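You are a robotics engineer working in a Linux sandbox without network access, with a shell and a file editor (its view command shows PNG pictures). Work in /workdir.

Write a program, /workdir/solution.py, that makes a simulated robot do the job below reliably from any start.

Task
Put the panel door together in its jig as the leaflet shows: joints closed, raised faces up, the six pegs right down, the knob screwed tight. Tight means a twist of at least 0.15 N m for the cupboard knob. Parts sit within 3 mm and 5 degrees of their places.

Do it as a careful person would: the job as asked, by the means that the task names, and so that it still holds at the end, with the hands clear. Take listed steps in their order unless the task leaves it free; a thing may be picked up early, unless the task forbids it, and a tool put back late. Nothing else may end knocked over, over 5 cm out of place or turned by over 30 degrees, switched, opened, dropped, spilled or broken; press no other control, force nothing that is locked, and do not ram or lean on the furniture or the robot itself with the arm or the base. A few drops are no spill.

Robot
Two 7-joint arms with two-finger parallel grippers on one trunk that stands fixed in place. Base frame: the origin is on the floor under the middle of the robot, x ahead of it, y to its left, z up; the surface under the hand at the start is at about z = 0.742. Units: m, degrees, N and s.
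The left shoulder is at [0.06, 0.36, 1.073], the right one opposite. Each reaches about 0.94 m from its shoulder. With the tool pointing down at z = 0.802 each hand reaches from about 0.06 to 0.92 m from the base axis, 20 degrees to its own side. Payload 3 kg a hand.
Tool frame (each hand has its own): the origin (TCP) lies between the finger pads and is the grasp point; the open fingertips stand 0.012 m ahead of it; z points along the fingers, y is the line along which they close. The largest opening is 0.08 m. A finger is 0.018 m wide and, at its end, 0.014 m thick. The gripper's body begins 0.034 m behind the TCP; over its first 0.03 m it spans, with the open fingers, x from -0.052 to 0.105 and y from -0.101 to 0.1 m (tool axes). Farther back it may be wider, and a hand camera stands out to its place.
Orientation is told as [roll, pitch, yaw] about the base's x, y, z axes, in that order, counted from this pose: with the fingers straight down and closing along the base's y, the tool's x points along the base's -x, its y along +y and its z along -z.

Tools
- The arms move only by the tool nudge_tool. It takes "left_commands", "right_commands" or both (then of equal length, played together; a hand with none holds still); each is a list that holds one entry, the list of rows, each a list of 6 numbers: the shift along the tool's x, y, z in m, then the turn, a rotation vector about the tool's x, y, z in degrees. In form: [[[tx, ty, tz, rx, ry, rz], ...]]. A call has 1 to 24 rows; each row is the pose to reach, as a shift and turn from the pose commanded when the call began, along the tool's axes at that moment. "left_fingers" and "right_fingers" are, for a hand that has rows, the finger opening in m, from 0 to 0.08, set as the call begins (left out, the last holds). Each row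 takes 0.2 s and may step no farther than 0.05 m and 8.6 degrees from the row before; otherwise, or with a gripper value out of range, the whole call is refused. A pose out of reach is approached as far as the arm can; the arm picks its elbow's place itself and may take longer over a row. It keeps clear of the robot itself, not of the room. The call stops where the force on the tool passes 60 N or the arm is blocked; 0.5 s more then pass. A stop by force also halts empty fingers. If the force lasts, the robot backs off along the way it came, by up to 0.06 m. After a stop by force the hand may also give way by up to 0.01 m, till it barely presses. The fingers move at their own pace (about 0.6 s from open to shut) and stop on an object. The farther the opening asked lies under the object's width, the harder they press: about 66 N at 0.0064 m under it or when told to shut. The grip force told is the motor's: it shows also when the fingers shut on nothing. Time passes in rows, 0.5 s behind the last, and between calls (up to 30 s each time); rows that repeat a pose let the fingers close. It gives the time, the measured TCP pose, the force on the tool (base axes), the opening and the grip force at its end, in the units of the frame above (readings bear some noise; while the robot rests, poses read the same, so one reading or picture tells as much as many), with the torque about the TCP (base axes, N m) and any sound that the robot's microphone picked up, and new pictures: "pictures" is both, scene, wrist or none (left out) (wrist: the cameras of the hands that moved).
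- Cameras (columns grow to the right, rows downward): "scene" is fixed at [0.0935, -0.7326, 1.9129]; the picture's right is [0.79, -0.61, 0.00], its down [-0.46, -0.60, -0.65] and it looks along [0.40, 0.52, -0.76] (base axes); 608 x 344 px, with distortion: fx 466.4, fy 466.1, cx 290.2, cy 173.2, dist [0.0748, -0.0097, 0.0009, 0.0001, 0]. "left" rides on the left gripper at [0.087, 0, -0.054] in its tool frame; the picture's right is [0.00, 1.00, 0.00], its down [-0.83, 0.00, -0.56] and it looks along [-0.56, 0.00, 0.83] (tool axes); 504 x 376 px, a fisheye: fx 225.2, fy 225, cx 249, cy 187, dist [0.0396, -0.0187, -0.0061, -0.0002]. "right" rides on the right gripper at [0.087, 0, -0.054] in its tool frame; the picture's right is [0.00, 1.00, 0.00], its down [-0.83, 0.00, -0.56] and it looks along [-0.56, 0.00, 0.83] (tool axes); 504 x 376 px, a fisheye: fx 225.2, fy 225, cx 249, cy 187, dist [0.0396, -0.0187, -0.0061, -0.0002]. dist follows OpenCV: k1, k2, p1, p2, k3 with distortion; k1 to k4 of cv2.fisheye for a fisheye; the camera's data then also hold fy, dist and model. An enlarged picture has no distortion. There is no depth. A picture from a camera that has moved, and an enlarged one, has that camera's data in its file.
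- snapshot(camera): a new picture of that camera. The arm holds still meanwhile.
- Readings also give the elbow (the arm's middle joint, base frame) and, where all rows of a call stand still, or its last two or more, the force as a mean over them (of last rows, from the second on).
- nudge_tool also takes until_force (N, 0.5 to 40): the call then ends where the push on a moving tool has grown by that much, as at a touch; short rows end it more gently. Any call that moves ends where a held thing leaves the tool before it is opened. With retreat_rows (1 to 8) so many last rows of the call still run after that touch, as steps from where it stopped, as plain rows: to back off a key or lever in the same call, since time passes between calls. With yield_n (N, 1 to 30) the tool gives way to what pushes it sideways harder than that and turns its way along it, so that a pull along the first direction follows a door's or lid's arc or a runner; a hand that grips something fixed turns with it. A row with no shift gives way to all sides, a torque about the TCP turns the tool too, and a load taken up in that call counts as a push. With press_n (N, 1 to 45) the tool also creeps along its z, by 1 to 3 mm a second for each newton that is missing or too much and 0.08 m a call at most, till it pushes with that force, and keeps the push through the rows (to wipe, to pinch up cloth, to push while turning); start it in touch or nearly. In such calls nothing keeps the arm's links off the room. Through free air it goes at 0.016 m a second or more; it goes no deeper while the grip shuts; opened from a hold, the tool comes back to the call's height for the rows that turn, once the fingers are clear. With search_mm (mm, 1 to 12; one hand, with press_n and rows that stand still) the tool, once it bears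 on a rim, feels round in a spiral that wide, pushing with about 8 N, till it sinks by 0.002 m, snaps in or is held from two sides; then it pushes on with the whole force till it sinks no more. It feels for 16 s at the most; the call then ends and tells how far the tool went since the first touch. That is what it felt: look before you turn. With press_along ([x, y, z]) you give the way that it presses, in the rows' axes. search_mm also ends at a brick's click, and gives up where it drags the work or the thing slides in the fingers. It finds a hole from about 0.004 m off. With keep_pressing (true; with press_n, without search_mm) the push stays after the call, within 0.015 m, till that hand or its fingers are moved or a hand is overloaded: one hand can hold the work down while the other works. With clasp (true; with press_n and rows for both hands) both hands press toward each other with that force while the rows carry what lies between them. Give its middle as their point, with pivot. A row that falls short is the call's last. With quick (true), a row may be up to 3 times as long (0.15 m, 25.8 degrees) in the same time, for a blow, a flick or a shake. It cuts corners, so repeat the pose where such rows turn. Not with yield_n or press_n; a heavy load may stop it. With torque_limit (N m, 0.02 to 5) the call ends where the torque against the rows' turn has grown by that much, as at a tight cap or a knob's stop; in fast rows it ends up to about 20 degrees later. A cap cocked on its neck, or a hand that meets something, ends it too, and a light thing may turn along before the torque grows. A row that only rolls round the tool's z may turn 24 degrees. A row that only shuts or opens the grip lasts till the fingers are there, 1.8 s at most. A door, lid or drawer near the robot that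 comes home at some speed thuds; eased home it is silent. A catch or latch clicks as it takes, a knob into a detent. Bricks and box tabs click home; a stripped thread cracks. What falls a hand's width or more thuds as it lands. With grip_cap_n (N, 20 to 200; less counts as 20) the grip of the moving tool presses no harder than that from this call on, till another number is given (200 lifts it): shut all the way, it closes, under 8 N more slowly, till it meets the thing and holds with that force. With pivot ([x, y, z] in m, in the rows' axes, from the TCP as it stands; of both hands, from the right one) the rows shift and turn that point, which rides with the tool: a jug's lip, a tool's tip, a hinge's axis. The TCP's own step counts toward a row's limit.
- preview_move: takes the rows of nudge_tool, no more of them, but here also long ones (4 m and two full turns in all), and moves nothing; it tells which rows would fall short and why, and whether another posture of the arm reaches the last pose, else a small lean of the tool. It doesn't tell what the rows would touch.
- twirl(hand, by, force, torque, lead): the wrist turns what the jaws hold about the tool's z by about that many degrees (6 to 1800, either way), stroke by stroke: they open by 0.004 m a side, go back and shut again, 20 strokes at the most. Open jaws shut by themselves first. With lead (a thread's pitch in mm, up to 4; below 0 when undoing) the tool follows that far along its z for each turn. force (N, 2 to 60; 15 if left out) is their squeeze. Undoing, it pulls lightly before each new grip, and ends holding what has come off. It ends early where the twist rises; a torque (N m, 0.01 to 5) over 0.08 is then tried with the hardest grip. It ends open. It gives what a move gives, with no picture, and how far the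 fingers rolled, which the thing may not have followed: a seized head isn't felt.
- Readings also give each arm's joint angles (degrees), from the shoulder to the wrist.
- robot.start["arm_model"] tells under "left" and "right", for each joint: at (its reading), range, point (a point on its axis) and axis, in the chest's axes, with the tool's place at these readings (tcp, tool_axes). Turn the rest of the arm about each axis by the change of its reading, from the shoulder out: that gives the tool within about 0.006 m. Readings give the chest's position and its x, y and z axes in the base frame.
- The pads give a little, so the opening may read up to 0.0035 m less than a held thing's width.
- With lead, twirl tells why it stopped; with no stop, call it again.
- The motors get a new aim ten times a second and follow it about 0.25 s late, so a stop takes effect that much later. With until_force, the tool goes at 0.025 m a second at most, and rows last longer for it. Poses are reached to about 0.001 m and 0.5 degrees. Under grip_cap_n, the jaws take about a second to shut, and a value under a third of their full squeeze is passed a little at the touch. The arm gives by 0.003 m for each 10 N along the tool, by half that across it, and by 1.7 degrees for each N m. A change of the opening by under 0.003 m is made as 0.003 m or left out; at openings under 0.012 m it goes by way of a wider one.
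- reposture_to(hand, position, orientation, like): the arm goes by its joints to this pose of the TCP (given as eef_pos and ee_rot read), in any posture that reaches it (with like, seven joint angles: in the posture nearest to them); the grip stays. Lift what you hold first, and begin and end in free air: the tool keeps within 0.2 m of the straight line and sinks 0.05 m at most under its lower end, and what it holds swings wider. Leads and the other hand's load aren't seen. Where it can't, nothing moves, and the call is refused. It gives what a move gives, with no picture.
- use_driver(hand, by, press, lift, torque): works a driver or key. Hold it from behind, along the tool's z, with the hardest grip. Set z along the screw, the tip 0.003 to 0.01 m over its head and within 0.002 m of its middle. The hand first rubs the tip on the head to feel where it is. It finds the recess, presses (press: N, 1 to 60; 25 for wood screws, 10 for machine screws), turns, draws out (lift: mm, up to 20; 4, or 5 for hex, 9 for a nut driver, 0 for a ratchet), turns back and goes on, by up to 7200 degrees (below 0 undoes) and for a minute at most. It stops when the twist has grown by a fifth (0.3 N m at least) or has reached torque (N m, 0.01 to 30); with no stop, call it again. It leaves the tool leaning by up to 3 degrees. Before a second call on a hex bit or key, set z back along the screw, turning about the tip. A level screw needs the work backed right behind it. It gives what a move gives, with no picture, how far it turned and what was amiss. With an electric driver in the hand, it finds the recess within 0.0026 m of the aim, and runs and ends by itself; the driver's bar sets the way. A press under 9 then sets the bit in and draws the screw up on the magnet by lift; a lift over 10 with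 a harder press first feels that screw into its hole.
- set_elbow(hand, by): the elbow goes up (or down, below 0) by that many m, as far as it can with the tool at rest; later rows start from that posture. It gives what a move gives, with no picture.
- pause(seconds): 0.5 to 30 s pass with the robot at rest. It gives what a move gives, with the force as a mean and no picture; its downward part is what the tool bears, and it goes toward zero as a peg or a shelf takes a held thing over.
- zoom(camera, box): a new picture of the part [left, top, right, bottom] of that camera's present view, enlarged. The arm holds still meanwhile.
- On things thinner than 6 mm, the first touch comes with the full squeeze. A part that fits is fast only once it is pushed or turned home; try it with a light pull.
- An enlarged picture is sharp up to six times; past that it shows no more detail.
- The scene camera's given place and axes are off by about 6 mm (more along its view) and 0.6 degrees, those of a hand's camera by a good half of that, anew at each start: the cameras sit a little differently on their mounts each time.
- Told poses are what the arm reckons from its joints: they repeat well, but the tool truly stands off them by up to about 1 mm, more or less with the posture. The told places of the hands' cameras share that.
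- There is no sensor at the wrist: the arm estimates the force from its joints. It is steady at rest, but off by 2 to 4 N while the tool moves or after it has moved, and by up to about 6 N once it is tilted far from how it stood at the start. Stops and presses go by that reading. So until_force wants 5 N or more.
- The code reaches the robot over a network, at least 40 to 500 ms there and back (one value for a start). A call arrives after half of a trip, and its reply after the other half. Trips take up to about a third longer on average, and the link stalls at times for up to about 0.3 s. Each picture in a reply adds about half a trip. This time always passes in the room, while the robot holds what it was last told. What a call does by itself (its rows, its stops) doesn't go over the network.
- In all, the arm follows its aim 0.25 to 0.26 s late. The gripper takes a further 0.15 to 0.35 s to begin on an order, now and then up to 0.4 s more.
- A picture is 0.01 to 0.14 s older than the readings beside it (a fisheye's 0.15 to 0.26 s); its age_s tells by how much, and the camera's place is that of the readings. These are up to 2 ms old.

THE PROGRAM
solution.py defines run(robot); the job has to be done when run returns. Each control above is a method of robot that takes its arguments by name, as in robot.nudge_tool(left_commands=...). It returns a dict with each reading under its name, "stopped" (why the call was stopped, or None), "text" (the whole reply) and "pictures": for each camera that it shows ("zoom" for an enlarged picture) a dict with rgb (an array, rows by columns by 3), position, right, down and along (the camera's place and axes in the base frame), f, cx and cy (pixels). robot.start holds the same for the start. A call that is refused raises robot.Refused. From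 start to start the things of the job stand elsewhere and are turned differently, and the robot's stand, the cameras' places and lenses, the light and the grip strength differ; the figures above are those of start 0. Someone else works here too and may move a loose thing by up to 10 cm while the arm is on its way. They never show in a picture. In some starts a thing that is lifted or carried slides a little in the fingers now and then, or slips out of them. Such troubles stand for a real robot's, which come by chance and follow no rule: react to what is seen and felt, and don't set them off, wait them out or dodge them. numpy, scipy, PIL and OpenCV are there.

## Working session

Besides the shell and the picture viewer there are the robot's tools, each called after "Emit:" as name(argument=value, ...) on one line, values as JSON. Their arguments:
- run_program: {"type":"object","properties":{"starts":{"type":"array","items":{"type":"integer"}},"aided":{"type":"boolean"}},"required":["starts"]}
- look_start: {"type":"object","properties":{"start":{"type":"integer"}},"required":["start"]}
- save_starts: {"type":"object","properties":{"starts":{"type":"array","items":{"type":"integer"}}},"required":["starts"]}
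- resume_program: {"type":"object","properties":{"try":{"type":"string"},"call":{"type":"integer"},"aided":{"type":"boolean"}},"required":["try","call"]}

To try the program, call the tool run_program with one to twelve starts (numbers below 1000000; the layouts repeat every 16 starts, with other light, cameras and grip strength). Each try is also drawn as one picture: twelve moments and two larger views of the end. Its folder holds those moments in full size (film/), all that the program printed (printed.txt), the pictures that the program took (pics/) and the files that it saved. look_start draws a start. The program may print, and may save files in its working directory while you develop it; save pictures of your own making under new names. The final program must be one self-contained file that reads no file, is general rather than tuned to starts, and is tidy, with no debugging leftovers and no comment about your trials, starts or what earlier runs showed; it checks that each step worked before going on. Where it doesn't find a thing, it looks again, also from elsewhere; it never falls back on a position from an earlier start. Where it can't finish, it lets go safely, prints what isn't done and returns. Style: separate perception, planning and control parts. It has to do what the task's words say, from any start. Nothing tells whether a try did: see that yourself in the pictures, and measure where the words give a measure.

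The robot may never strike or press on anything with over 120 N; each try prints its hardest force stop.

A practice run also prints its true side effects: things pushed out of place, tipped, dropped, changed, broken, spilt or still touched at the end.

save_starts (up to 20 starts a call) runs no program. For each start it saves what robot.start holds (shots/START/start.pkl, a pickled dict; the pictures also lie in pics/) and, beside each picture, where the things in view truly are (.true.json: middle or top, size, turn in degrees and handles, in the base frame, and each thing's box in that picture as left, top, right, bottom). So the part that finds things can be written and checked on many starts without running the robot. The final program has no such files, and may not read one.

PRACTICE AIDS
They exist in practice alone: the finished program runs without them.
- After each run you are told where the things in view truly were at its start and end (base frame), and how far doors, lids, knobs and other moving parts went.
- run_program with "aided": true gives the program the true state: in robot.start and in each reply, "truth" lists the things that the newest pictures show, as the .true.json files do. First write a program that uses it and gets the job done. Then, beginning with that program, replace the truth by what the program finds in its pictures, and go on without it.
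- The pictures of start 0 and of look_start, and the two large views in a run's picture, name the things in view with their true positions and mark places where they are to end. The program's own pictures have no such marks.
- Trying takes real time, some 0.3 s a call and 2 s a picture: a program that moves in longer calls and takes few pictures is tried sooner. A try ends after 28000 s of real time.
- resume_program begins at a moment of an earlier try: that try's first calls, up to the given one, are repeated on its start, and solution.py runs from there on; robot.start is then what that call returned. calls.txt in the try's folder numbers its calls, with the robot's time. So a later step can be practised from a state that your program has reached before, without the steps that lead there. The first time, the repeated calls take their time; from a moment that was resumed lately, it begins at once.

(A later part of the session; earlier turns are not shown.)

```bash
cd /workdir && cat src/b_fit.py src/d_bench.py
```

```text
# ======================================================================================
# Perception: cameras, and fitting shapes to the edges in their pictures
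# ======================================================================================

FREE = np.diag([10 * MM] * 3 + [15 * DEG] * 3)
LEVEL = FREE * [1, 1, 1, 0, 0, 1]
FLAT = FREE * [1, 1, 0, 0, 0, 1]
MOUNT_PLAY = np.array([3 * MM, 3 * MM, 6 * MM, 0.35 * DEG, 0.35 * DEG, 0.35 * DEG])


class Camera:
    """A hand camera: how it sits on its mount, against how it is said to sit."""

    def __init__(self):
        self.correction = np.zeros(6)


class View:
    """One picture, with the camera and the hand as they stood when it was taken."""

    def __init__(self, picture, camera, tool, opening):
        left, _, right = np.linalg.svd(np.array([picture[k] for k in ("right", "down", "along")], float).T)
        self.told = frame(picture["position"], left @ right)
        self.camera = camera
        self.rgb = cv2.GaussianBlur(np.asarray(picture["rgb"], np.float32), (0, 0), 0.6)
        self.size = np.array(self.rgb.shape[1::-1])
        self.focal = np.array([picture["f"], picture.get("fy", picture["f"])], float)
        self.centre = np.array([picture["cx"], picture["cy"]], float) - 0.5
        self.fisheye = list(picture["dist"]) if picture.get("model") == "fisheye" else None
        self.hand = Thing(fingers_shape(opening), tool)

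    @property
    def pose(self):
        return self.told @ frame(self.camera.correction[:3], turn(self.camera.correction[3:]))

    @property
    def eye(self):
        return apply(self.told, self.camera.correction[:3])

    def project(self, points):
        return self.project_local(apply(inverse(self.pose), points))

    def project_local(self, local):
        if self.fisheye is None:
            return local[..., :2] / np.maximum(local[..., 2:], 1e-4) * self.focal + self.centre
        radius = np.hypot(local[..., 0], local[..., 1]) + 1e-12
        theta = np.arctan2(radius, local[..., 2])
        bent = theta * np.polyval([*self.fisheye[::-1], 1], theta ** 2)
        bent = np.where(theta < 1.05, bent, 5.0)
        return local[..., :2] * (bent / radius)[..., None] * self.focal + self.centre

    def colours(self, pixels):
        pixels = np.clip(pixels, -9, 9000).astype(np.float32)
        return cv2.remap(self.rgb, pixels, None, cv2.INTER_LINEAR, borderMode=cv2.BORDER_REPLICATE)

    def contains(self, pixels, border=3):
        return ((pixels > border) & (pixels < self.size - 1 - border)).all(-1)

    def shows(self, points, scene=()):
        """Which points are in the picture and hidden neither by the hand nor by the scene."""
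        shown = self.contains(self.project(points))
        eye = self.eye
        for other, margin in [(self.hand, 3 * MM)] + [(thing, 0.0) for thing in scene]:
            offset = np.cross(unit(points - eye), other.middle - eye)
            test = np.flatnonzero(shown & (np.linalg.norm(offset, axis=1) < other.shape.radius + margin))
            if len(test):
                back = inverse(other.pose)
                shown[test] = ~other.shape.hides(apply(back, points[test]), apply(back, eye), margin)
        return shown


def contrast(change):
    """How striking a relative change of colour is; changes of hue count more than shading."""
    shade = change.mean(-1, keepdims=True)
    return np.sqrt(shade[..., 0] ** 2 + 2 * ((change - shade) ** 2).sum(-1))


def saturated(strength, half=0.1):
    return strength ** 2 / (strength ** 2 + half ** 2)


class EdgeScan:
    """Scan lines laid across a thing's predicted edges in one view, and the edges on them."""

    BINS = np.arange(-12, 13)

    def __init__(self, view, thing, scene, reach):
        points, tangents, numbers = thing.shape.edges_from(apply(inverse(thing.pose), view.eye))
        points, tangents = apply(thing.pose, points), tangents @ thing.pose[:3, :3].T
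        keep = view.shows(points, [other for other in scene if other is not thing])
        self.view, self.points, self.numbers = view, points[keep], numbers[keep]
        self.outline = self.numbers < thing.shape.outline_count
        if keep.any():
            self._scan(tangents[keep], reach)

    def _scan(self, tangents, reach):
        probes = self.view.project(self.points[:, None] + np.vstack([np.zeros(3), np.eye(3) * 1e-5]))
        pixels, slope = probes[:, 0], (probes[:, 1:] - probes[:, :1]) / 1e-5
        along = np.einsum("ni,nij->nj", tangents, slope)
        normals = unit(along)[:, ::-1] * [1, -1]
        gradient = np.einsum("nij,nj->ni", slope, normals)
        scale = np.linalg.norm(gradient, axis=1)
        step = np.maximum(reach * scale / 10, 0.7)
        grid = pixels[:, None] + self.BINS[:, None] * (step[:, None] * normals)[:, None]
        profile = sum(self.view.colours(grid + k * MM * along[:, None]) for k in (-1, -0.5, 0, 0.5, 1)) / 5
        before, after = profile[:, :-4] + profile[:, 1:-3], profile[:, 3:-1] + profile[:, 4:]
        strength = contrast((after - before) / (2 * profile.mean(1, keepdims=True) + 20))
        a, b, c = strength[:, :-2], strength[:, 1:-1], strength[:, 2:]
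        metres_per_bin = (step / scale)[:, None]
        self.peaks = np.where((b > a) & (b >= c), b, 0)
        self.offsets = (self.BINS[3:-3] + np.clip((c - a) / (2 * np.maximum(2 * b - a - c, 1e-9)), -1, 1)) * metres_per_bin
        self.directions = gradient / scale[:, None]
        self.noise = np.hypot(0.35 / scale, 0.15 * MM)

    def match(self, expected, spread):
        """Offset and strength of the likeliest edge on each line."""
        spread = np.maximum(spread, 2 * self.noise)[:, None]
        merit = saturated(self.peaks, 0.25) * np.exp(-0.5 * ((self.offsets - expected[:, None]) / spread) ** 2)
        best = np.arange(len(merit)), merit.argmax(1)
        return self.offsets[best], self.peaks[best]

    def motion(self, centre):
        """How the edges move across the lines per shift of the thing and turn about centre."""
        return np.hstack([self.directions, np.cross(self.points - centre, self.directions)])


def fit(things, views, scene, freedom, reaches=(4 * MM, 2 * MM, MM), camera=None):
    """Moves the things (and corrects the camera, if given) till their edges meet those seen.

    The columns of freedom are the shifts and turns that a thing may make, at their likely size.
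    """
    count = 6 * len(things) + 6
    total = np.zeros(count)
    if camera:
        total[-6:] = camera.correction / MOUNT_PLAY
    for reach in reaches:
        terms = []
        for (index, thing), view in itertools.product(enumerate(things), views):
            scan = EdgeScan(view, thing, scene, 1.5 * reach)
            if len(scan.points):
                mount = -scan.motion(view.eye) @ np.kron(np.eye(2), view.told[:3, :3]) * MOUNT_PLAY
                jacobian = np.hstack([scan.motion(thing.middle) @ freedom, mount * (view.camera is camera)])
                terms.append((scan, jacobian, np.r_[6 * index:6 * index + 6, count - 6:count]))
        change = np.zeros(count)
        for spread in reach * np.array([0.8, 0.6, 0.45, 0.3]):
            normal, pull = np.eye(count), -(total + change)
            for scan, jacobian, slots in terms:
                expected = jacobian @ change[slots]
                offset, strength = scan.match(expected, spread)
                miss = offset - expected
                weight = saturated(strength) * np.where(scan.outline, 1, 0.25) / scan.noise ** 2
                weight /= (1 + (miss / np.maximum(1.5 * spread, 2 * scan.noise)) ** 2) ** 2
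                normal[np.ix_(slots, slots)] += jacobian.T @ (jacobian * weight[:, None])
                pull[slots] += jacobian.T @ (weight * miss)
            change += np.linalg.solve(normal, pull)
        total += change
        for thing, twist in zip(things, change[:-6].reshape(-1, 6) @ freedom.T):
            thing.pose = shifted(turned_about(thing.pose, thing.middle, twist[3:]), twist[:3])
        if camera:
            camera.correction = total[-6:] * MOUNT_PLAY


def support(thing, views, scene):
    """From 0 to 1, how well the pictures bear out all sides of the outline; None if unseen."""
    found, weights, numbers = [], [], []
    for view in views:
        scan = EdgeScan(view, thing, scene, 2 * MM)
        if scan.outline.any():
            offset, strength = scan.match(np.zeros(len(scan.points)), 0.5 * MM)
            found.append((saturated(strength) * np.exp(-(offset / (0.4 * MM + 2 * scan.noise)) ** 4))[scan.outline])
            weights.append(scan.noise[scan.outline] ** -2)
            numbers.append(scan.numbers[scan.outline])
    if sum(map(len, found)) < 10:
        return None
    found, weights, numbers = map(np.concatenate, (found, weights, numbers))
    sides = [np.average(found[numbers == n], weights=weights[numbers == n]) for n in np.unique(numbers)]
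    return float(np.average(found, weights=weights) + np.mean(sorted(sides)[:max(1, len(sides) // 3)])) / 2


# ======================================================================================
# Perception: keeping track of the work
# ======================================================================================

HALF_TURN = frame(rotation=yawed(180))


def find_jig(views, level):
    """The jig, from the stile that lies in it with its slot toward the robot; None if unseen."""
    stiles = [stile for stile in find_plain_parts(views, level, [HINGE_STILE]) if stile.pose[0, 0] > 0.5]
    for stile in sorted(stiles, key=lambda stile: -stile.middle[0]):
        rival = best_fit(KNOB_STILE, [stile.pose], views, [], LEVEL)
        if stile.score > rival.score:
            return Jig(stile.pose @ inverse(HINGE_POSE))
    return None


def calibrate(camera, target, views):
    """Finds how the camera sits from views all round a flat-lying part; tells how well that went."""
    results = []
    for offset in ((0, 0), (3, 3), (-3, 3), (3, -3), (-3, -3)):
        thing = Thing(target.shape, target.pose)
        camera.correction = np.array([*offset, 0, 0, 0, 0]) * MM
        fit([thing], views, [], 0.3 * LEVEL, (10 * MM, 8 * MM, 6 * MM), camera)
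        fit([thing], views, [], LEVEL, (4 * MM, 3 * MM, 2 * MM, MM, MM), camera)
        scores = [support(thing, [view], []) or 0.0 for view in views]
        results.append(((np.mean(scores) + min(scores)) / 2, camera.correction))
    score, camera.correction = max(results, key=lambda result: result[0])
    return score


def groove_evidence(rail, views, scene):
    """Above 0 if the views show the rail's one groove where its pose has it, below 0 if opposite."""
    evidence = 0.0
    for view, side in itertools.product(views, (-1, 1)):
        face = apply(rail.pose, np.array([[(x, 18 * side, z) for x in range(-50, 51, 5)]
                                          for z in (17, 16, 15, 12, 11, 10)]) * MM)
        facing = unit(view.eye - face[-1]) @ rail.pose[:3, 1] * side
        pixels = view.project(face)
        seen = (facing > 0.5) & (np.linalg.norm(pixels[0] - pixels[-1], axis=1) > 5)
        seen &= view.shows(face[-1], [other for other in scene if other is not rail]) & view.contains(pixels[0])
        if seen.sum() > 8:
            brightness = view.colours(pixels[:, seen]).mean((1, 2))
            evidence -= side * np.clip((0.93 - brightness[3:].mean() / brightness[:3].mean()) / 0.07, -1, 1)
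    return evidence


class Bench:
    """What is known of the work: the jig, the loose parts and the parts that are in their places."""

    def __init__(self, jig):
        self.jig = jig
        self.hinge = Thing(HINGE_STILE, jig.pose @ HINGE_POSE)
        self.leaflet = Thing(LEAFLET_BOUNDS, jig.pose @ LEAFLET_POSE)
        self.loose = []
        self.fitted = {}
        self.failed_holds = []
        self.searched = []

    def scene(self, *without):
        things = [*self.jig.fixtures, self.leaflet, self.hinge, *self.fitted.values(), *self.loose]
        return [thing for thing in things if thing not in without]

    def open_places(self):
        """The places still to be filled in the leaflet's first unfinished step."""
        steps = ([place for place in step if place not in self.fitted] for step in LEAFLET_STEPS)
        return next(filter(None, steps), [])

    def missing(self):
        needed = Counter(place.shape for place in PLACES if place not in self.fitted)
        return list((needed - Counter(thing.shape for thing in self.loose)).elements())

    def refit_jig(self, views):
        fit([self.hinge], best_views(views, self.hinge.middle, 12), [], LEVEL, np.array([10, 8, 5, 3, 2, 1]) * MM)
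        self.jig = Jig(self.hinge.pose @ inverse(HINGE_POSE))
        return support(self.hinge, views, []) or 0.0

    def find_leaflet(self, views):
        poses = [self.jig.at(0, y) @ LEAFLET_POSE for y in sorted(range(-96, 97, 12), key=abs)]
        leaflet = best_fit(LEAFLET, poses, [view for view in views if view.fisheye], [], FLAT)
        if leaflet.score > 0.4:
            self.leaflet = leaflet

    def refine_camera(self, camera, views):
        """Improves the camera's calibration with all parts that lie flat."""
        things = [Thing(thing.shape, thing.pose) for thing in [self.hinge, *self.loose]
                  if thing.shape not in TURNED and thing.tilt < 0.1]
        fit(things, [view for view in views if view.camera is camera], things, LEVEL, (2 * MM, MM, MM), camera)

    def refit(self, thing, views, *held):
        """Measures a thing again where it is thought to be; tells whether it is there."""
        trial = Thing(thing.shape, thing.pose)
        scene = self.scene(thing) + list(held)
        fit([trial], views, scene, FLAT, (5 * MM, 3 * MM, 2 * MM, MM))
        thing.score = support(trial, views, scene) or 0.0
        if thing.score > LIKELY:
            thing.pose = trial.pose
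        return thing.score > LIKELY

    def refit_height(self, thing, seat, views):
        """Measures how high a peg or knob stands over its seat; None if it is not there."""
        starts = [shifted(seat, UP * height * MM) for height in (0, 4, 8)]
        seen = best_fit(thing.shape, starts, views, self.scene(thing), FREE * [0.01, 0.01, 1, 0, 0, 0])
        if seen.score < LIKELY:
            return None
        thing.pose = seen.pose
        return (seen.pose - seat)[2, 3]

    def follow_board(self, views):
        """The board may slide under a push, and takes all that lies on it along."""
        if self.refit(self.hinge, views):
            jig = Jig(self.hinge.pose @ inverse(HINGE_POSE))
            for thing in [*self.loose, *self.fitted.values()]:
                thing.pose = jig.pose @ inverse(self.jig.pose) @ thing.pose
            self.jig = jig

    def in_plain_view(self, thing, view):
        steep = unit(view.eye - thing.middle)[2] > 0.62
        upper = thing.cloud[thing.cloud[:, 2] > thing.middle[2]]
        return steep and view.shows(upper, self.scene(thing)).mean() > 0.7

    def check(self, views, *without):
        """Forgets the loose things that the views should show and don't, and gives them.

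        A thing that was missed once, and then found at the same spot, is only hard to see.
        """
        gone = []
        for thing in self.loose:
            if thing not in without and all(np.linalg.norm(thing.middle - spot) > 5 * MM for spot in self.searched):
                showing = [view for view in views if self.in_plain_view(thing, view)]
                score = support(thing, showing, self.scene())
                if score is not None and score < 0.3 and not self.refit(thing, showing) and thing.score < 0.3:
                    gone.append(thing)
        self.loose = [thing for thing in self.loose if thing not in gone]
        self.searched += [thing.middle for thing in gone]
        return gone

    def find_missing(self, views):
        self.loose += find_flat_parts(views, self.jig, [s for s in self.missing() if s not in TURNED], self.scene())
        self.loose += find_turned_parts(views, self.jig, [s for s in self.missing() if s in TURNED], self.scene())
        for thing in self.loose:
            self.find_groove(thing, views)

    def find_groove(self, rail, views):
        if not rail.sides_known and rail.tilt < 45:
            evidence = groove_evidence(rail, views, self.scene())
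            rail.sides_known = abs(evidence) > 0.7
            if evidence < 0:
                rail.pose = rail.pose @ HALF_TURN


def refit_in_hand(thing, tool, views, scene):
    """The held thing as it is seen, if it has clearly slid or swung between the pads, or else as it is."""
    freedom = np.kron(np.eye(2), tool[:3, :3]) * [3 * MM, 0.2 * MM, 3 * MM, 0.2 * DEG, 5 * DEG, 0.2 * DEG]
    starts = [turned_about(thing.pose, tool[:3, 3], tool[:3, 1] * swung * DEG) for swung in (0, -8, 8)]
    seen = best_fit(thing.shape, starts, views, scene, freedom)
    beyond_doubt = np.linalg.norm(seen.cloud - thing.cloud, axis=1).max() > (2 if thing.shape in TURNED else 4.5) * MM
    return seen if seen.score > LIKELY and beyond_doubt else thing
```

```bash
cd /workdir && cat src/c_find.py src/f_control.py
```

```text
# ======================================================================================
# Perception: finding things without knowing where they lie
# ======================================================================================

GRID = 2 * MM
SURE = 0.62
LIKELY = 0.45


def against_board(view):
    """Redness and brightness of each pixel, as multiples of those of the green board."""
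    pixels = cv2.resize(view.rgb, None, fx=0.125, fy=0.125, interpolation=cv2.INTER_AREA).reshape(-1, 3) + 2
    pixels = pixels[pixels[:, 1] > 0.5 * np.median(pixels[:, 1])]
    redness = pixels[:, 0] / pixels[:, 1]
    board = np.median(pixels[redness < 1.08 * np.percentile(redness, 10)], axis=0)
    relative = (view.rgb + 2) / board
    return relative[..., 0] / relative[..., 1], relative[..., 1]


def sampled(image, pixels):
    return cv2.remap(image.astype(np.float32), np.clip(pixels, -9, 9000).astype(np.float32), None, cv2.INTER_LINEAR)


def level_grid(low, high, level, spacing):
    xs, ys = np.meshgrid(np.arange(low[0], high[0], spacing), np.arange(low[1], high[1], spacing))
    return np.stack([xs, ys, np.full_like(xs, level)], -1)


def peaks(score, floor, most):
    rows, columns = np.nonzero((score > floor) & (score == cv2.dilate(score, np.ones((7, 7)))))
    return sorted(zip(rows, columns), key=lambda cell: -score[cell])[:most]


def best_views(views, point, most=6):
    showing = [view for view in views if view.shows(point[None])[0]]
    return sorted(showing, key=lambda view: np.linalg.norm(view.eye - point) * view.focal[0] ** -0.15)[:most]


def on_edge(shape, side):
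    """The pose of a flat part rolled onto a long edge, with its middle over the origin."""
    rotation = turn(shape.along * side * 90 * DEG)
    return frame(UP * (shape.size @ shape.across) / 2 - rotation @ shape.middle, rotation)


def footprint(shape, edgewise):
    """In grid cells: half length and half width of the body, and the same of the tips."""
    extents = np.diff(shape.boxes)[..., 0] / 2 / GRID
    lengths, widths = extents @ shape.along, extents @ (UP if edgewise else shape.across)
    tip = lengths.argmax()
    return np.rint([lengths[0], widths[0], lengths[tip], widths[tip]]).astype(int)


def outline_hints(view, level, shapes, edgewise=False):
    """Where wood-coloured oblongs of these shapes show: (score, shape, point, yaw, view)."""
    half = 1.05 * (view.eye[2] - level)
    points = level_grid(view.eye - half, view.eye + half, level, GRID)
    pixels = view.project(points)
    shown = view.shows(points.reshape(-1, 3)).reshape(points.shape[:2])
    shown = cv2.erode(shown.astype(np.float32), np.ones((3, 3)))
    wood = sampled(ramp(against_board(view)[0], 1.08, 1.2), pixels)
    image = np.log(view.colours(pixels) + 10)
    shade = image.mean(2, keepdims=True)
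    gy, gx = np.gradient(np.dstack([shade, 2 * (image - shade)]), axis=(0, 1))
    xx, yy, xy = (gx * gx).sum(2), (gy * gy).sum(2), (gx * gy).sum(2)
    strength, double_angle = saturated(np.sqrt(xx + yy), 0.05) * shown, np.arctan2(2 * xy, xx - yy)
    size = strength.shape[::-1]
    hints = []
    for yaw in range(0, 180, 3):
        warp = cv2.getRotationMatrix2D((size[0] / 2, size[1] / 2), yaw, 1)
        facing = np.cos(double_angle - np.float32(2 * yaw * DEG))
        edges = cv2.warpAffine(strength * facing * facing * facing, warp, size)
        sides = cv2.dilate(np.maximum(-edges, 0), np.ones((3, 1)))
        ends = cv2.dilate(np.maximum(edges, 0), np.ones((1, 5)))
        filled = cv2.warpAffine(wood, warp, size)
        for shape in shapes:
            length, width, tip, tip_width = footprint(shape, edgewise)
            side, end = cv2.blur(sides, (2 * length - 1, 1)), cv2.blur(ends, (1, 2 * tip_width - 1))
            four = [np.roll(side, width, 0), np.roll(side, -width, 0), np.roll(end, tip, 1), np.roll(end, -tip, 1)]
            score = (sum(four) / 4 + np.minimum(four[0], four[1]) + np.minimum(four[2], four[3]) / 2) / 2.5
            score *= cv2.blur(filled, (2 * length - 1, 2 * width - 1))
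            for row, column in peaks(score, 0.45, 4):
                x, y = cv2.invertAffineTransform(warp) @ [column, row, 1] * GRID
                hints.append((score[row, column], shape, points[0, 0] + [x, y, 0], yaw - heading(shape.along), view))
    return hints


def distinct(hints):
    kept = []
    for hint in sorted(hints, key=lambda hint: -hint[0]):
        _, shape, point, yaw, _ = hint
        if not any(other[1] is shape and np.linalg.norm(other[2] - point) < 9 * MM
                   and abs(wrapped(2 * (other[3] - yaw))) < 25 for other in kept):
            kept.append(hint)
    return kept


def best_fit(shape, poses, views, scene, freedom):
    """Fits the shape from each of the poses, and gives the thing that is borne out best."""
    poses = list(poses)
    views = best_views(views, apply(poses[0], shape.middle))

    def ranked(starts, reaches):
        things = [Thing(shape, pose) for pose in starts]
        for thing in things:
            fit([thing], views, scene, freedom, reaches)
            thing.score = support(thing, views, scene) or 0.0
        return sorted(things, key=lambda thing: -thing.score)

    rough = ranked(poses, (6 * MM, 3 * MM))[:3]
    if rough[0].score < SURE and shape not in TURNED:
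        rough += ranked([rough[0].pose @ frame(shape.along * slide * MM) for slide in (-9, 9)], (5 * MM, 3 * MM))[:1]
    return ranked([thing.pose for thing in rough], (2 * MM, MM))[0]


def flat_poses(hint, level):
    _, shape, point, yaw, _ = hint
    return [frame([*point[:2], level], yawed(yaw + flip)) for flip in ((0, 180) if shape in STILES else (0,))]


def askew_poses(hint, level):
    """Poses that would look like the hint although the part leans on an edge or on another part."""
    _, _, point, _, view = hint
    sight = (view.eye - point) / (view.eye - point)[2]
    return [shifted(turned_about(pose, point, pose[:3, :2] @ tilt * DEG), sight * rise * MM)
            for pose in flat_poses(hint, level) for rise in (-12, -3, 8, 19)
            for tilt in ((0, 0), (14, 0), (-14, 0), (0, 14), (0, -14))]


def edgewise_poses(hint, level):
    _, shape, point, _, view = hint
    sight = (view.eye - point) / (view.eye - point)[2]
    return [shifted(pose @ on_edge(shape, side), (sight * (rise + 6) - UP * 6) * MM)
            for pose in flat_poses(hint, level) for side in (-1, 1) for rise in (-12, 0)]


def overlaps(thing, others):
    return any((other.distance(thing.cloud) < -2 * MM).mean() > 0.02 or other.distance(thing.middle[None])[0] < 2 * MM
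               or thing.distance(other.middle[None])[0] < 0 for other in others)


def find_plain_parts(views, level, shapes):
    """All flat-lying parts of these shapes, where the board's level is known only roughly."""
    hints = distinct(hint for view in views if view.fisheye for hint in outline_hints(view, level + 15 * MM, shapes))
    found = []
    for hint in hints[:30]:
        if all(thing.distance(hint[2][None])[0] > 15 * MM for thing in found):
            thing = best_fit(hint[1], flat_poses(hint, level), views, [], LEVEL)
            if thing.score > SURE:
                found.append(thing)
    return found


def find_flat_parts(views, jig, wanted, scene):
    """Looks for the wanted shapes (one entry for each piece) among what is not yet known."""
    wanted, found = list(wanted), []

    def hints_at(height, edgewise):
        shapes = [shape for shape in dict.fromkeys(wanted) if not (edgewise and shape in PANELS)]
        return distinct(hint for view in views if view.fisheye and shapes
                        for hint in outline_hints(view, jig.level + height, shapes, edgewise)
                        if jig.open_ground(hint[2]))

    def claim(hints, poses_of, freedom, floor, most):
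        fits = []
        for hint in hints:
            known = scene + found + [thing for thing in fits if thing.score > 0.75]
            free = all(other.distance(hint[2][None])[0] > 3 * MM for other in known)
            if free and hint[1] in wanted and len(fits) < most:
                fits.append(best_fit(hint[1], poses_of(hint, jig.level), views, scene + found, freedom))
        for thing in sorted(fits, key=lambda thing: -thing.score):
            if thing.score > floor and thing.shape in wanted and not overlaps(thing, scene + found):
                wanted.remove(thing.shape)
                found.append(thing)

    lying = hints_at(15 * MM, False)
    claim(lying, flat_poses, FLAT, SURE, 60)
    claim(lying, askew_poses, FREE, SURE, 8)
    claim(hints_at(30 * MM, True), edgewise_poses, FREE, (SURE + LIKELY) / 2, 8)
    claim(lying, askew_poses, FREE, LIKELY, 12)
    return found


def brown_map(view, level, scene):
    """Per pixel: how much it looks like the dark turned parts, and whether that can be told there."""
    redness, brightness = against_board(view)
    window = 1 + 2 * int(30 * MM * view.focal[0] / (view.eye[2] - level))
    red_around, bright_around = (cv2.medianBlur(np.clip(80 * image, 1, 255).astype(np.uint8), window) / 80
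                                 for image in (redness, brightness))
    dark = np.where(red_around > 1.15, ramp(brightness / bright_around, 0.85, 0.65), ramp(brightness, 1.4, 1.1))
    brown = (ramp(redness, 1.12, 1.26) * dark).astype(np.float32)
    telling = np.ones(brown.shape, np.float32)
    for thing in scene:
        if len(thing.shape.samples) or thing.shape in TURNED:
            pixels = view.project(thing.cloud)
            pixels = pixels[view.contains(pixels, -60)]
            if len(pixels):
                cv2.fillConvexPoly(telling, cv2.convexHull(np.rint(pixels).astype(np.int32)), 0)
    telling = cv2.erode(telling, np.ones((3, 3)))
    return np.dstack([brown * telling, telling])


def brownness(points, maps):
    """For a two-dimensional array of points, how brown the views show them on average."""
    total = np.zeros((*points.shape[:2], 2))
    for view, image in maps.items():
        sight = view.eye - points
        weight = view.shows(points.reshape(-1, 3)).reshape(points.shape[:2]) * ramp(unit(sight)[..., 2], 0.4, 0.8)
        total += sampled(image, view.project(points)) * weight[..., None]
    return (total[..., 0] / (total[..., 1] + 0.2)).astype(np.float32)


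def on_side(shape):
    """The pose of a turned part lying on its side, with its middle over the origin."""
    rotation = turn([0, (90 if shape is PEG else 72) * DEG, 0])
    return frame(-rotation @ shape.middle - UP * ((shape.cloud - shape.middle) @ rotation[2]).min(), rotation)


def colour_match(thing, maps):
    """How much browner the inside of the thing shows than the air beside it."""
    local = thing.shape.cloud - thing.shape.middle
    beside = local + unit(local * [1, 1, 0]) * 9 * MM
    inside, outside = brownness(apply(thing.pose, np.array([0.7 * local, beside]) + thing.shape.middle), maps).mean(1)
    return inside - 0.5 * outside


def brown_spots(maps, jig):
    """Small brown places on which the views agree, from the highest down."""
    given = []
    for height, floor in ((31, 0.5), (19, 0.5), (6, 0.4), (-6, 0.4)):
        points = apply(jig.pose, level_grid((-0.31, -0.6), (0.23, 0.6), height * MM, 3 * MM))
        brown = brownness(points, maps)
        sharp, soft, wide = (cv2.GaussianBlur(brown, (0, 0), spread) for spread in (0.7, 3, 9))
        score = (sharp + 0.3 * soft - 0.8 * wide) * jig.open_ground(points).astype(np.float32)
        for cell in peaks(score, floor, 25):
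            if all(np.hypot(*(points[cell] - other)[:2]) > 7 * MM for other in given):
                given.append(points[cell])
                yield points[cell]


def find_turned_parts(views, jig, wanted, scene):
    """Looks for the wanted pegs and the knob, standing or lying, among what is not yet known."""
    wanted, found, doubtful = list(wanted), [], []

    def claim(fits, floor):
        for thing in sorted(fits, key=lambda thing: -thing.score):
            if thing.score > floor and thing.shape in wanted and not overlaps(thing, found):
                wanted.remove(thing.shape)
                found.append(thing)

    maps = {view: brown_map(view, jig.level, scene) for view in views if view.fisheye and wanted}
    for spot in brown_spots(maps, jig):
        if any(thing.distance(spot[None])[0] < 8 * MM for thing in found):
            continue
        near = {view: maps[view] for view in best_views(maps, spot, 4)}
        foot = frame([*spot[:2], jig.ground(spot)])
        for shape in dict.fromkeys(wanted):
            upright = [shifted(foot, np.array([x, y, 0]) * MM) for x in (-5, 0, 5) for y in (-5, 0, 5)]
            lying = [foot @ frame(rotation=yawed(yaw)) @ frame([slide * MM, 0, 0]) @ on_side(shape)
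                     for yaw in range(0, 360, 20) for slide in (-12, -6, 0, 6, 12)]
            for poses, count in ((upright, 1), (lying, 4)):
                matches = [colour_match(Thing(shape, pose), near) for pose in poses]
                if max(matches) > 0.35:
                    thing = best_fit(shape, [poses[i] for i in np.argsort(matches)[-count:]], views, scene, FLAT)
                    thing.score = np.sqrt(thing.score * max(colour_match(thing, near), 0))
                    doubtful.append(thing)
        claim(doubtful, SURE)
        if not wanted:
            break
    claim(doubtful, LIKELY)
    return found


# ======================================================================================
# Control
# ======================================================================================

TOUCH = 9.0

Hold = namedtuple("Hold", "tool width opening")


class Setback(Exception):
    """A step did not go as planned; it is worth looking again and having another go."""

    def __init__(self, message, doubtful=None):
        super().__init__(message)
        self.doubtful = doubtful


class Unfinished(Exception):
    """The job cannot be carried on."""


class Arm:
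    """One arm with its gripper and its camera."""

    def __init__(self, robot, side):
        self.robot, self.side = robot, side
        self.reading = robot.start
        self.reach = Reach(side, robot.start)
        self.camera = Camera()
        self.lens = apply(inverse(self.pose), robot.start["pictures"][side]["position"])
        self.aim = self.pose
        self.load = None
        self.hold = None
        self.cramped = False

    def read(self, name):
        return np.array(self.reading[f"{self.side}_{name}"])

    @property
    def pose(self):
        return frame(self.read("eef_pos"), Rotation.from_euler("xyz", self.read("ee_rot") * DEG).as_matrix() @ POINTING_DOWN)

    @property
    def opening(self):
        return float(self.read("gripper_width"))

    @property
    def joints(self):
        return self.read("joint angles")

    def above(self, goal):
        return (self.pose - goal)[2, 3]

    def short_of(self, goal):
        return np.linalg.norm((goal - self.pose)[:3, 3])

    def askew_to(self, goal):
        return np.linalg.norm(turn_vector(self.pose[:3, :3].T @ goal[:3, :3])) / DEG

    def ask(self, control, **options):
        try:
            return control(**options)
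        except self.robot.Refused as refusal:
            raise Setback(f"the {self.side} arm refused: {refusal}") from refusal

    def nudge(self, poses, opening=None, **options):
        """One call through these poses; tells whether it was stopped."""
        steps = [inverse(self.aim) @ pose for pose in poses]
        options[f"{self.side}_commands"] = [[np.r_[step[:3, 3], turn_vector(step[:3, :3]) / DEG].tolist() for step in steps]]
        if opening is not None:
            options[f"{self.side}_fingers"] = float(np.clip(opening, 0, WIDEST_OPENING))
        self.reading = self.ask(self.robot.nudge_tool, **options)
        stopped = bool(self.reading["stopped"])
        self.reckon_aim(None if stopped or "press_n" in options else poses[-1])
        if self.load and (self.opening < self.hold.width - 3 * MM or "left the tool" in self.reading["text"]):
            name, self.load = self.load.shape.name, None
            raise Setback(f"the {name} slipped out of the fingers")
        return stopped

    def use(self, control, **options):
        """Calls one of the robot's other controls for this hand."""
        self.reading = self.ask(control, hand=self.side, **options)
        self.reckon_aim(None)

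    def reckon_aim(self, asked):
        """Rows count from the pose last commanded, round which the readings scatter."""
        if asked is None or self.short_of(asked) > 5 * MM or self.askew_to(asked) > 1.5:
            self.aim = self.pose
        else:
            shift = 0.25 * (self.pose - asked)[:3, 3]
            twist = 0.25 * turn_vector(self.pose[:3, :3] @ asked[:3, :3].T)
            self.aim = shifted(turned_about(asked, asked[:3, 3], twist), shift)

    def follow(self, poses, opening=None):
        """Moves through free air."""
        for first in range(0, len(poses), 23):
            rows = poses[max(first - 1, 0):first + 23]
            if self.nudge(rows, opening) or self.short_of(rows[-1]) > 9 * MM or self.askew_to(rows[-1]) > 4:
                self.cramped = not self.reading["stopped"]
                raise Setback(f"the {self.side} arm did not get where it should: {self.reading['stopped'] or 'out of reach'}")

    def glide(self, goal, opening=None):
        self.follow(self.reach.between(self.aim, goal), opening)

    def feel(self, goal, force=TOUCH):
        """Creeps toward the goal; tells whether it met that force on the way."""
        return self.nudge(self.reach.between(self.aim, goal), until_force=force)

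    def step(self, offset):
        self.nudge(self.reach.between(self.aim, shifted(self.aim, offset)))

    def set_fingers(self, opening):
        self.nudge([self.aim] * 2, opening)

    def raise_elbow(self):
        """Rows let the elbow wander to one side, till the shoulder's joints are at their ends."""
        if abs(np.sin(self.joints[1:3] * DEG).prod()) > 0.24:
            self.use(self.robot.set_elbow, by=0.3)

    def unwind(self):
        """Takes the plain posture for the present pose, which has to be well up in free air."""
        sign, bearing = self.reach.sign, self.reach.bearing(self.pose[:3, 3])
        like = [-sign * bearing, 0, 0, 130, 0, 50, sign * wrapped(self.read("ee_rot")[2] - bearing)]
        self.use(self.robot.reposture_to, position=self.read("eef_pos").tolist(),
                 orientation=self.read("ee_rot").tolist(), like=[float(angle) for angle in like])

    def screw(self, degrees, pitch, torque):
        """Turns what is between the fingers clockwise; gives why that stopped early, or None."""
        self.use(self.robot.twirl, by=degrees, lead=pitch / MM, torque=torque)
        return self.reading["stopped"]

    def press_down(self, force):
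        self.nudge([self.aim] * 6, press_n=force, press_along=(-self.aim[2, :3]).tolist())

    def search_down(self, force, width):
        """Presses down and feels round for a hole."""
        self.nudge([self.aim] * 2, press_n=force, search_mm=width, press_along=(-self.aim[2, :3]).tolist())

    def look(self, point, radius):
        """The whole picture of the hand's camera, and an enlarged one of the ball round the point."""
        wide = View(self.robot.snapshot(camera=self.side)["pictures"][self.side], self.camera, self.pose, self.opening)
        half = np.clip(wide.focal[0] * np.arctan(radius / np.linalg.norm(point - wide.eye)), 35, 150)
        centre = np.clip(wide.project(point), half + 1, wide.size - half - 1)
        picture = self.robot.zoom(camera=self.side, box=[int(edge) for edge in (*centre - half, *centre + half)])
        return [wide, View(picture["pictures"]["zoom"], self.camera, self.pose, self.opening)]


class Hands:
    """Both arms, one at work while the other waits at its side."""

    def __init__(self, robot):
        self.arms = [Arm(robot, side) for side in ("left", "right")]
        self.bench = None

    @property
    def arm(self):
        """The arm that moved last."""
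        return self.arms[0]

    @property
    def reaches(self):
        return [arm.reach for arm in self.arms]

    @property
    def room(self):
        return self.bench and Room(self.bench)

    def travel(self, arm, goal, opening=None):
        route = plan_route(arm.reach, arm.aim, goal, self.room, max(arm.opening, opening or 0.0), arm.load)
        arm.follow(route + [goal], opening)
        arm.raise_elbow()

    def withdraw(self):
        """Lifts the working hand off the work, and brings its arm into a good posture."""
        arm = self.arm
        arm.raise_elbow()
        arm.step(UP * 40 * MM)
        if arm.cramped and not arm.load:
            arm.cramped = False
            arm.step(UP * 0.1 + 0.1 * square_to(arm.reach.shoulder - arm.pose[:3, 3], UP))
            self.rest(arm)
            arm.unwind()

    def rest(self, arm):
        aside = frame(arm.reach.shoulder + [0.36, 0.26 * arm.reach.sign, -0.02], pointing_down(10 * arm.reach.sign))
        if arm.short_of(aside) > 0.03:
            self.travel(arm, aside)
            if abs(arm.joints[2]) > 50 or abs(arm.joints[4]) > 60:
                arm.unwind()

    def go(self, reach, goal, opening=None):
        """Brings the arm of this reach to the goal, and gives that arm."""
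        self.arms.sort(key=lambda arm: arm.reach is not reach)
        self.rest(self.arms[1])
        self.travel(self.arm, goal, opening)
        return self.arm

    def look_at(self, point, distance, radius, slant=8, arms=None, yaws=None):
        """Views of the point by the first of the arms that can get one; none if neither can."""
        for arm in arms or self.arms:
            headings = yaws or [arm.reach.bearing(point) * share for share in (0.4, 1)]
            pose = plan_look(arm.reach, arm.lens, self.room, point, distance, slant, headings)
            if pose is not None:
                return self.go(arm.reach, pose, WIDEST_OPENING).look(point, radius)
        return []

    def nearest_first(self, point):
        return sorted(self.arms, key=lambda arm: np.linalg.norm(point - arm.reach.shoulder))
```

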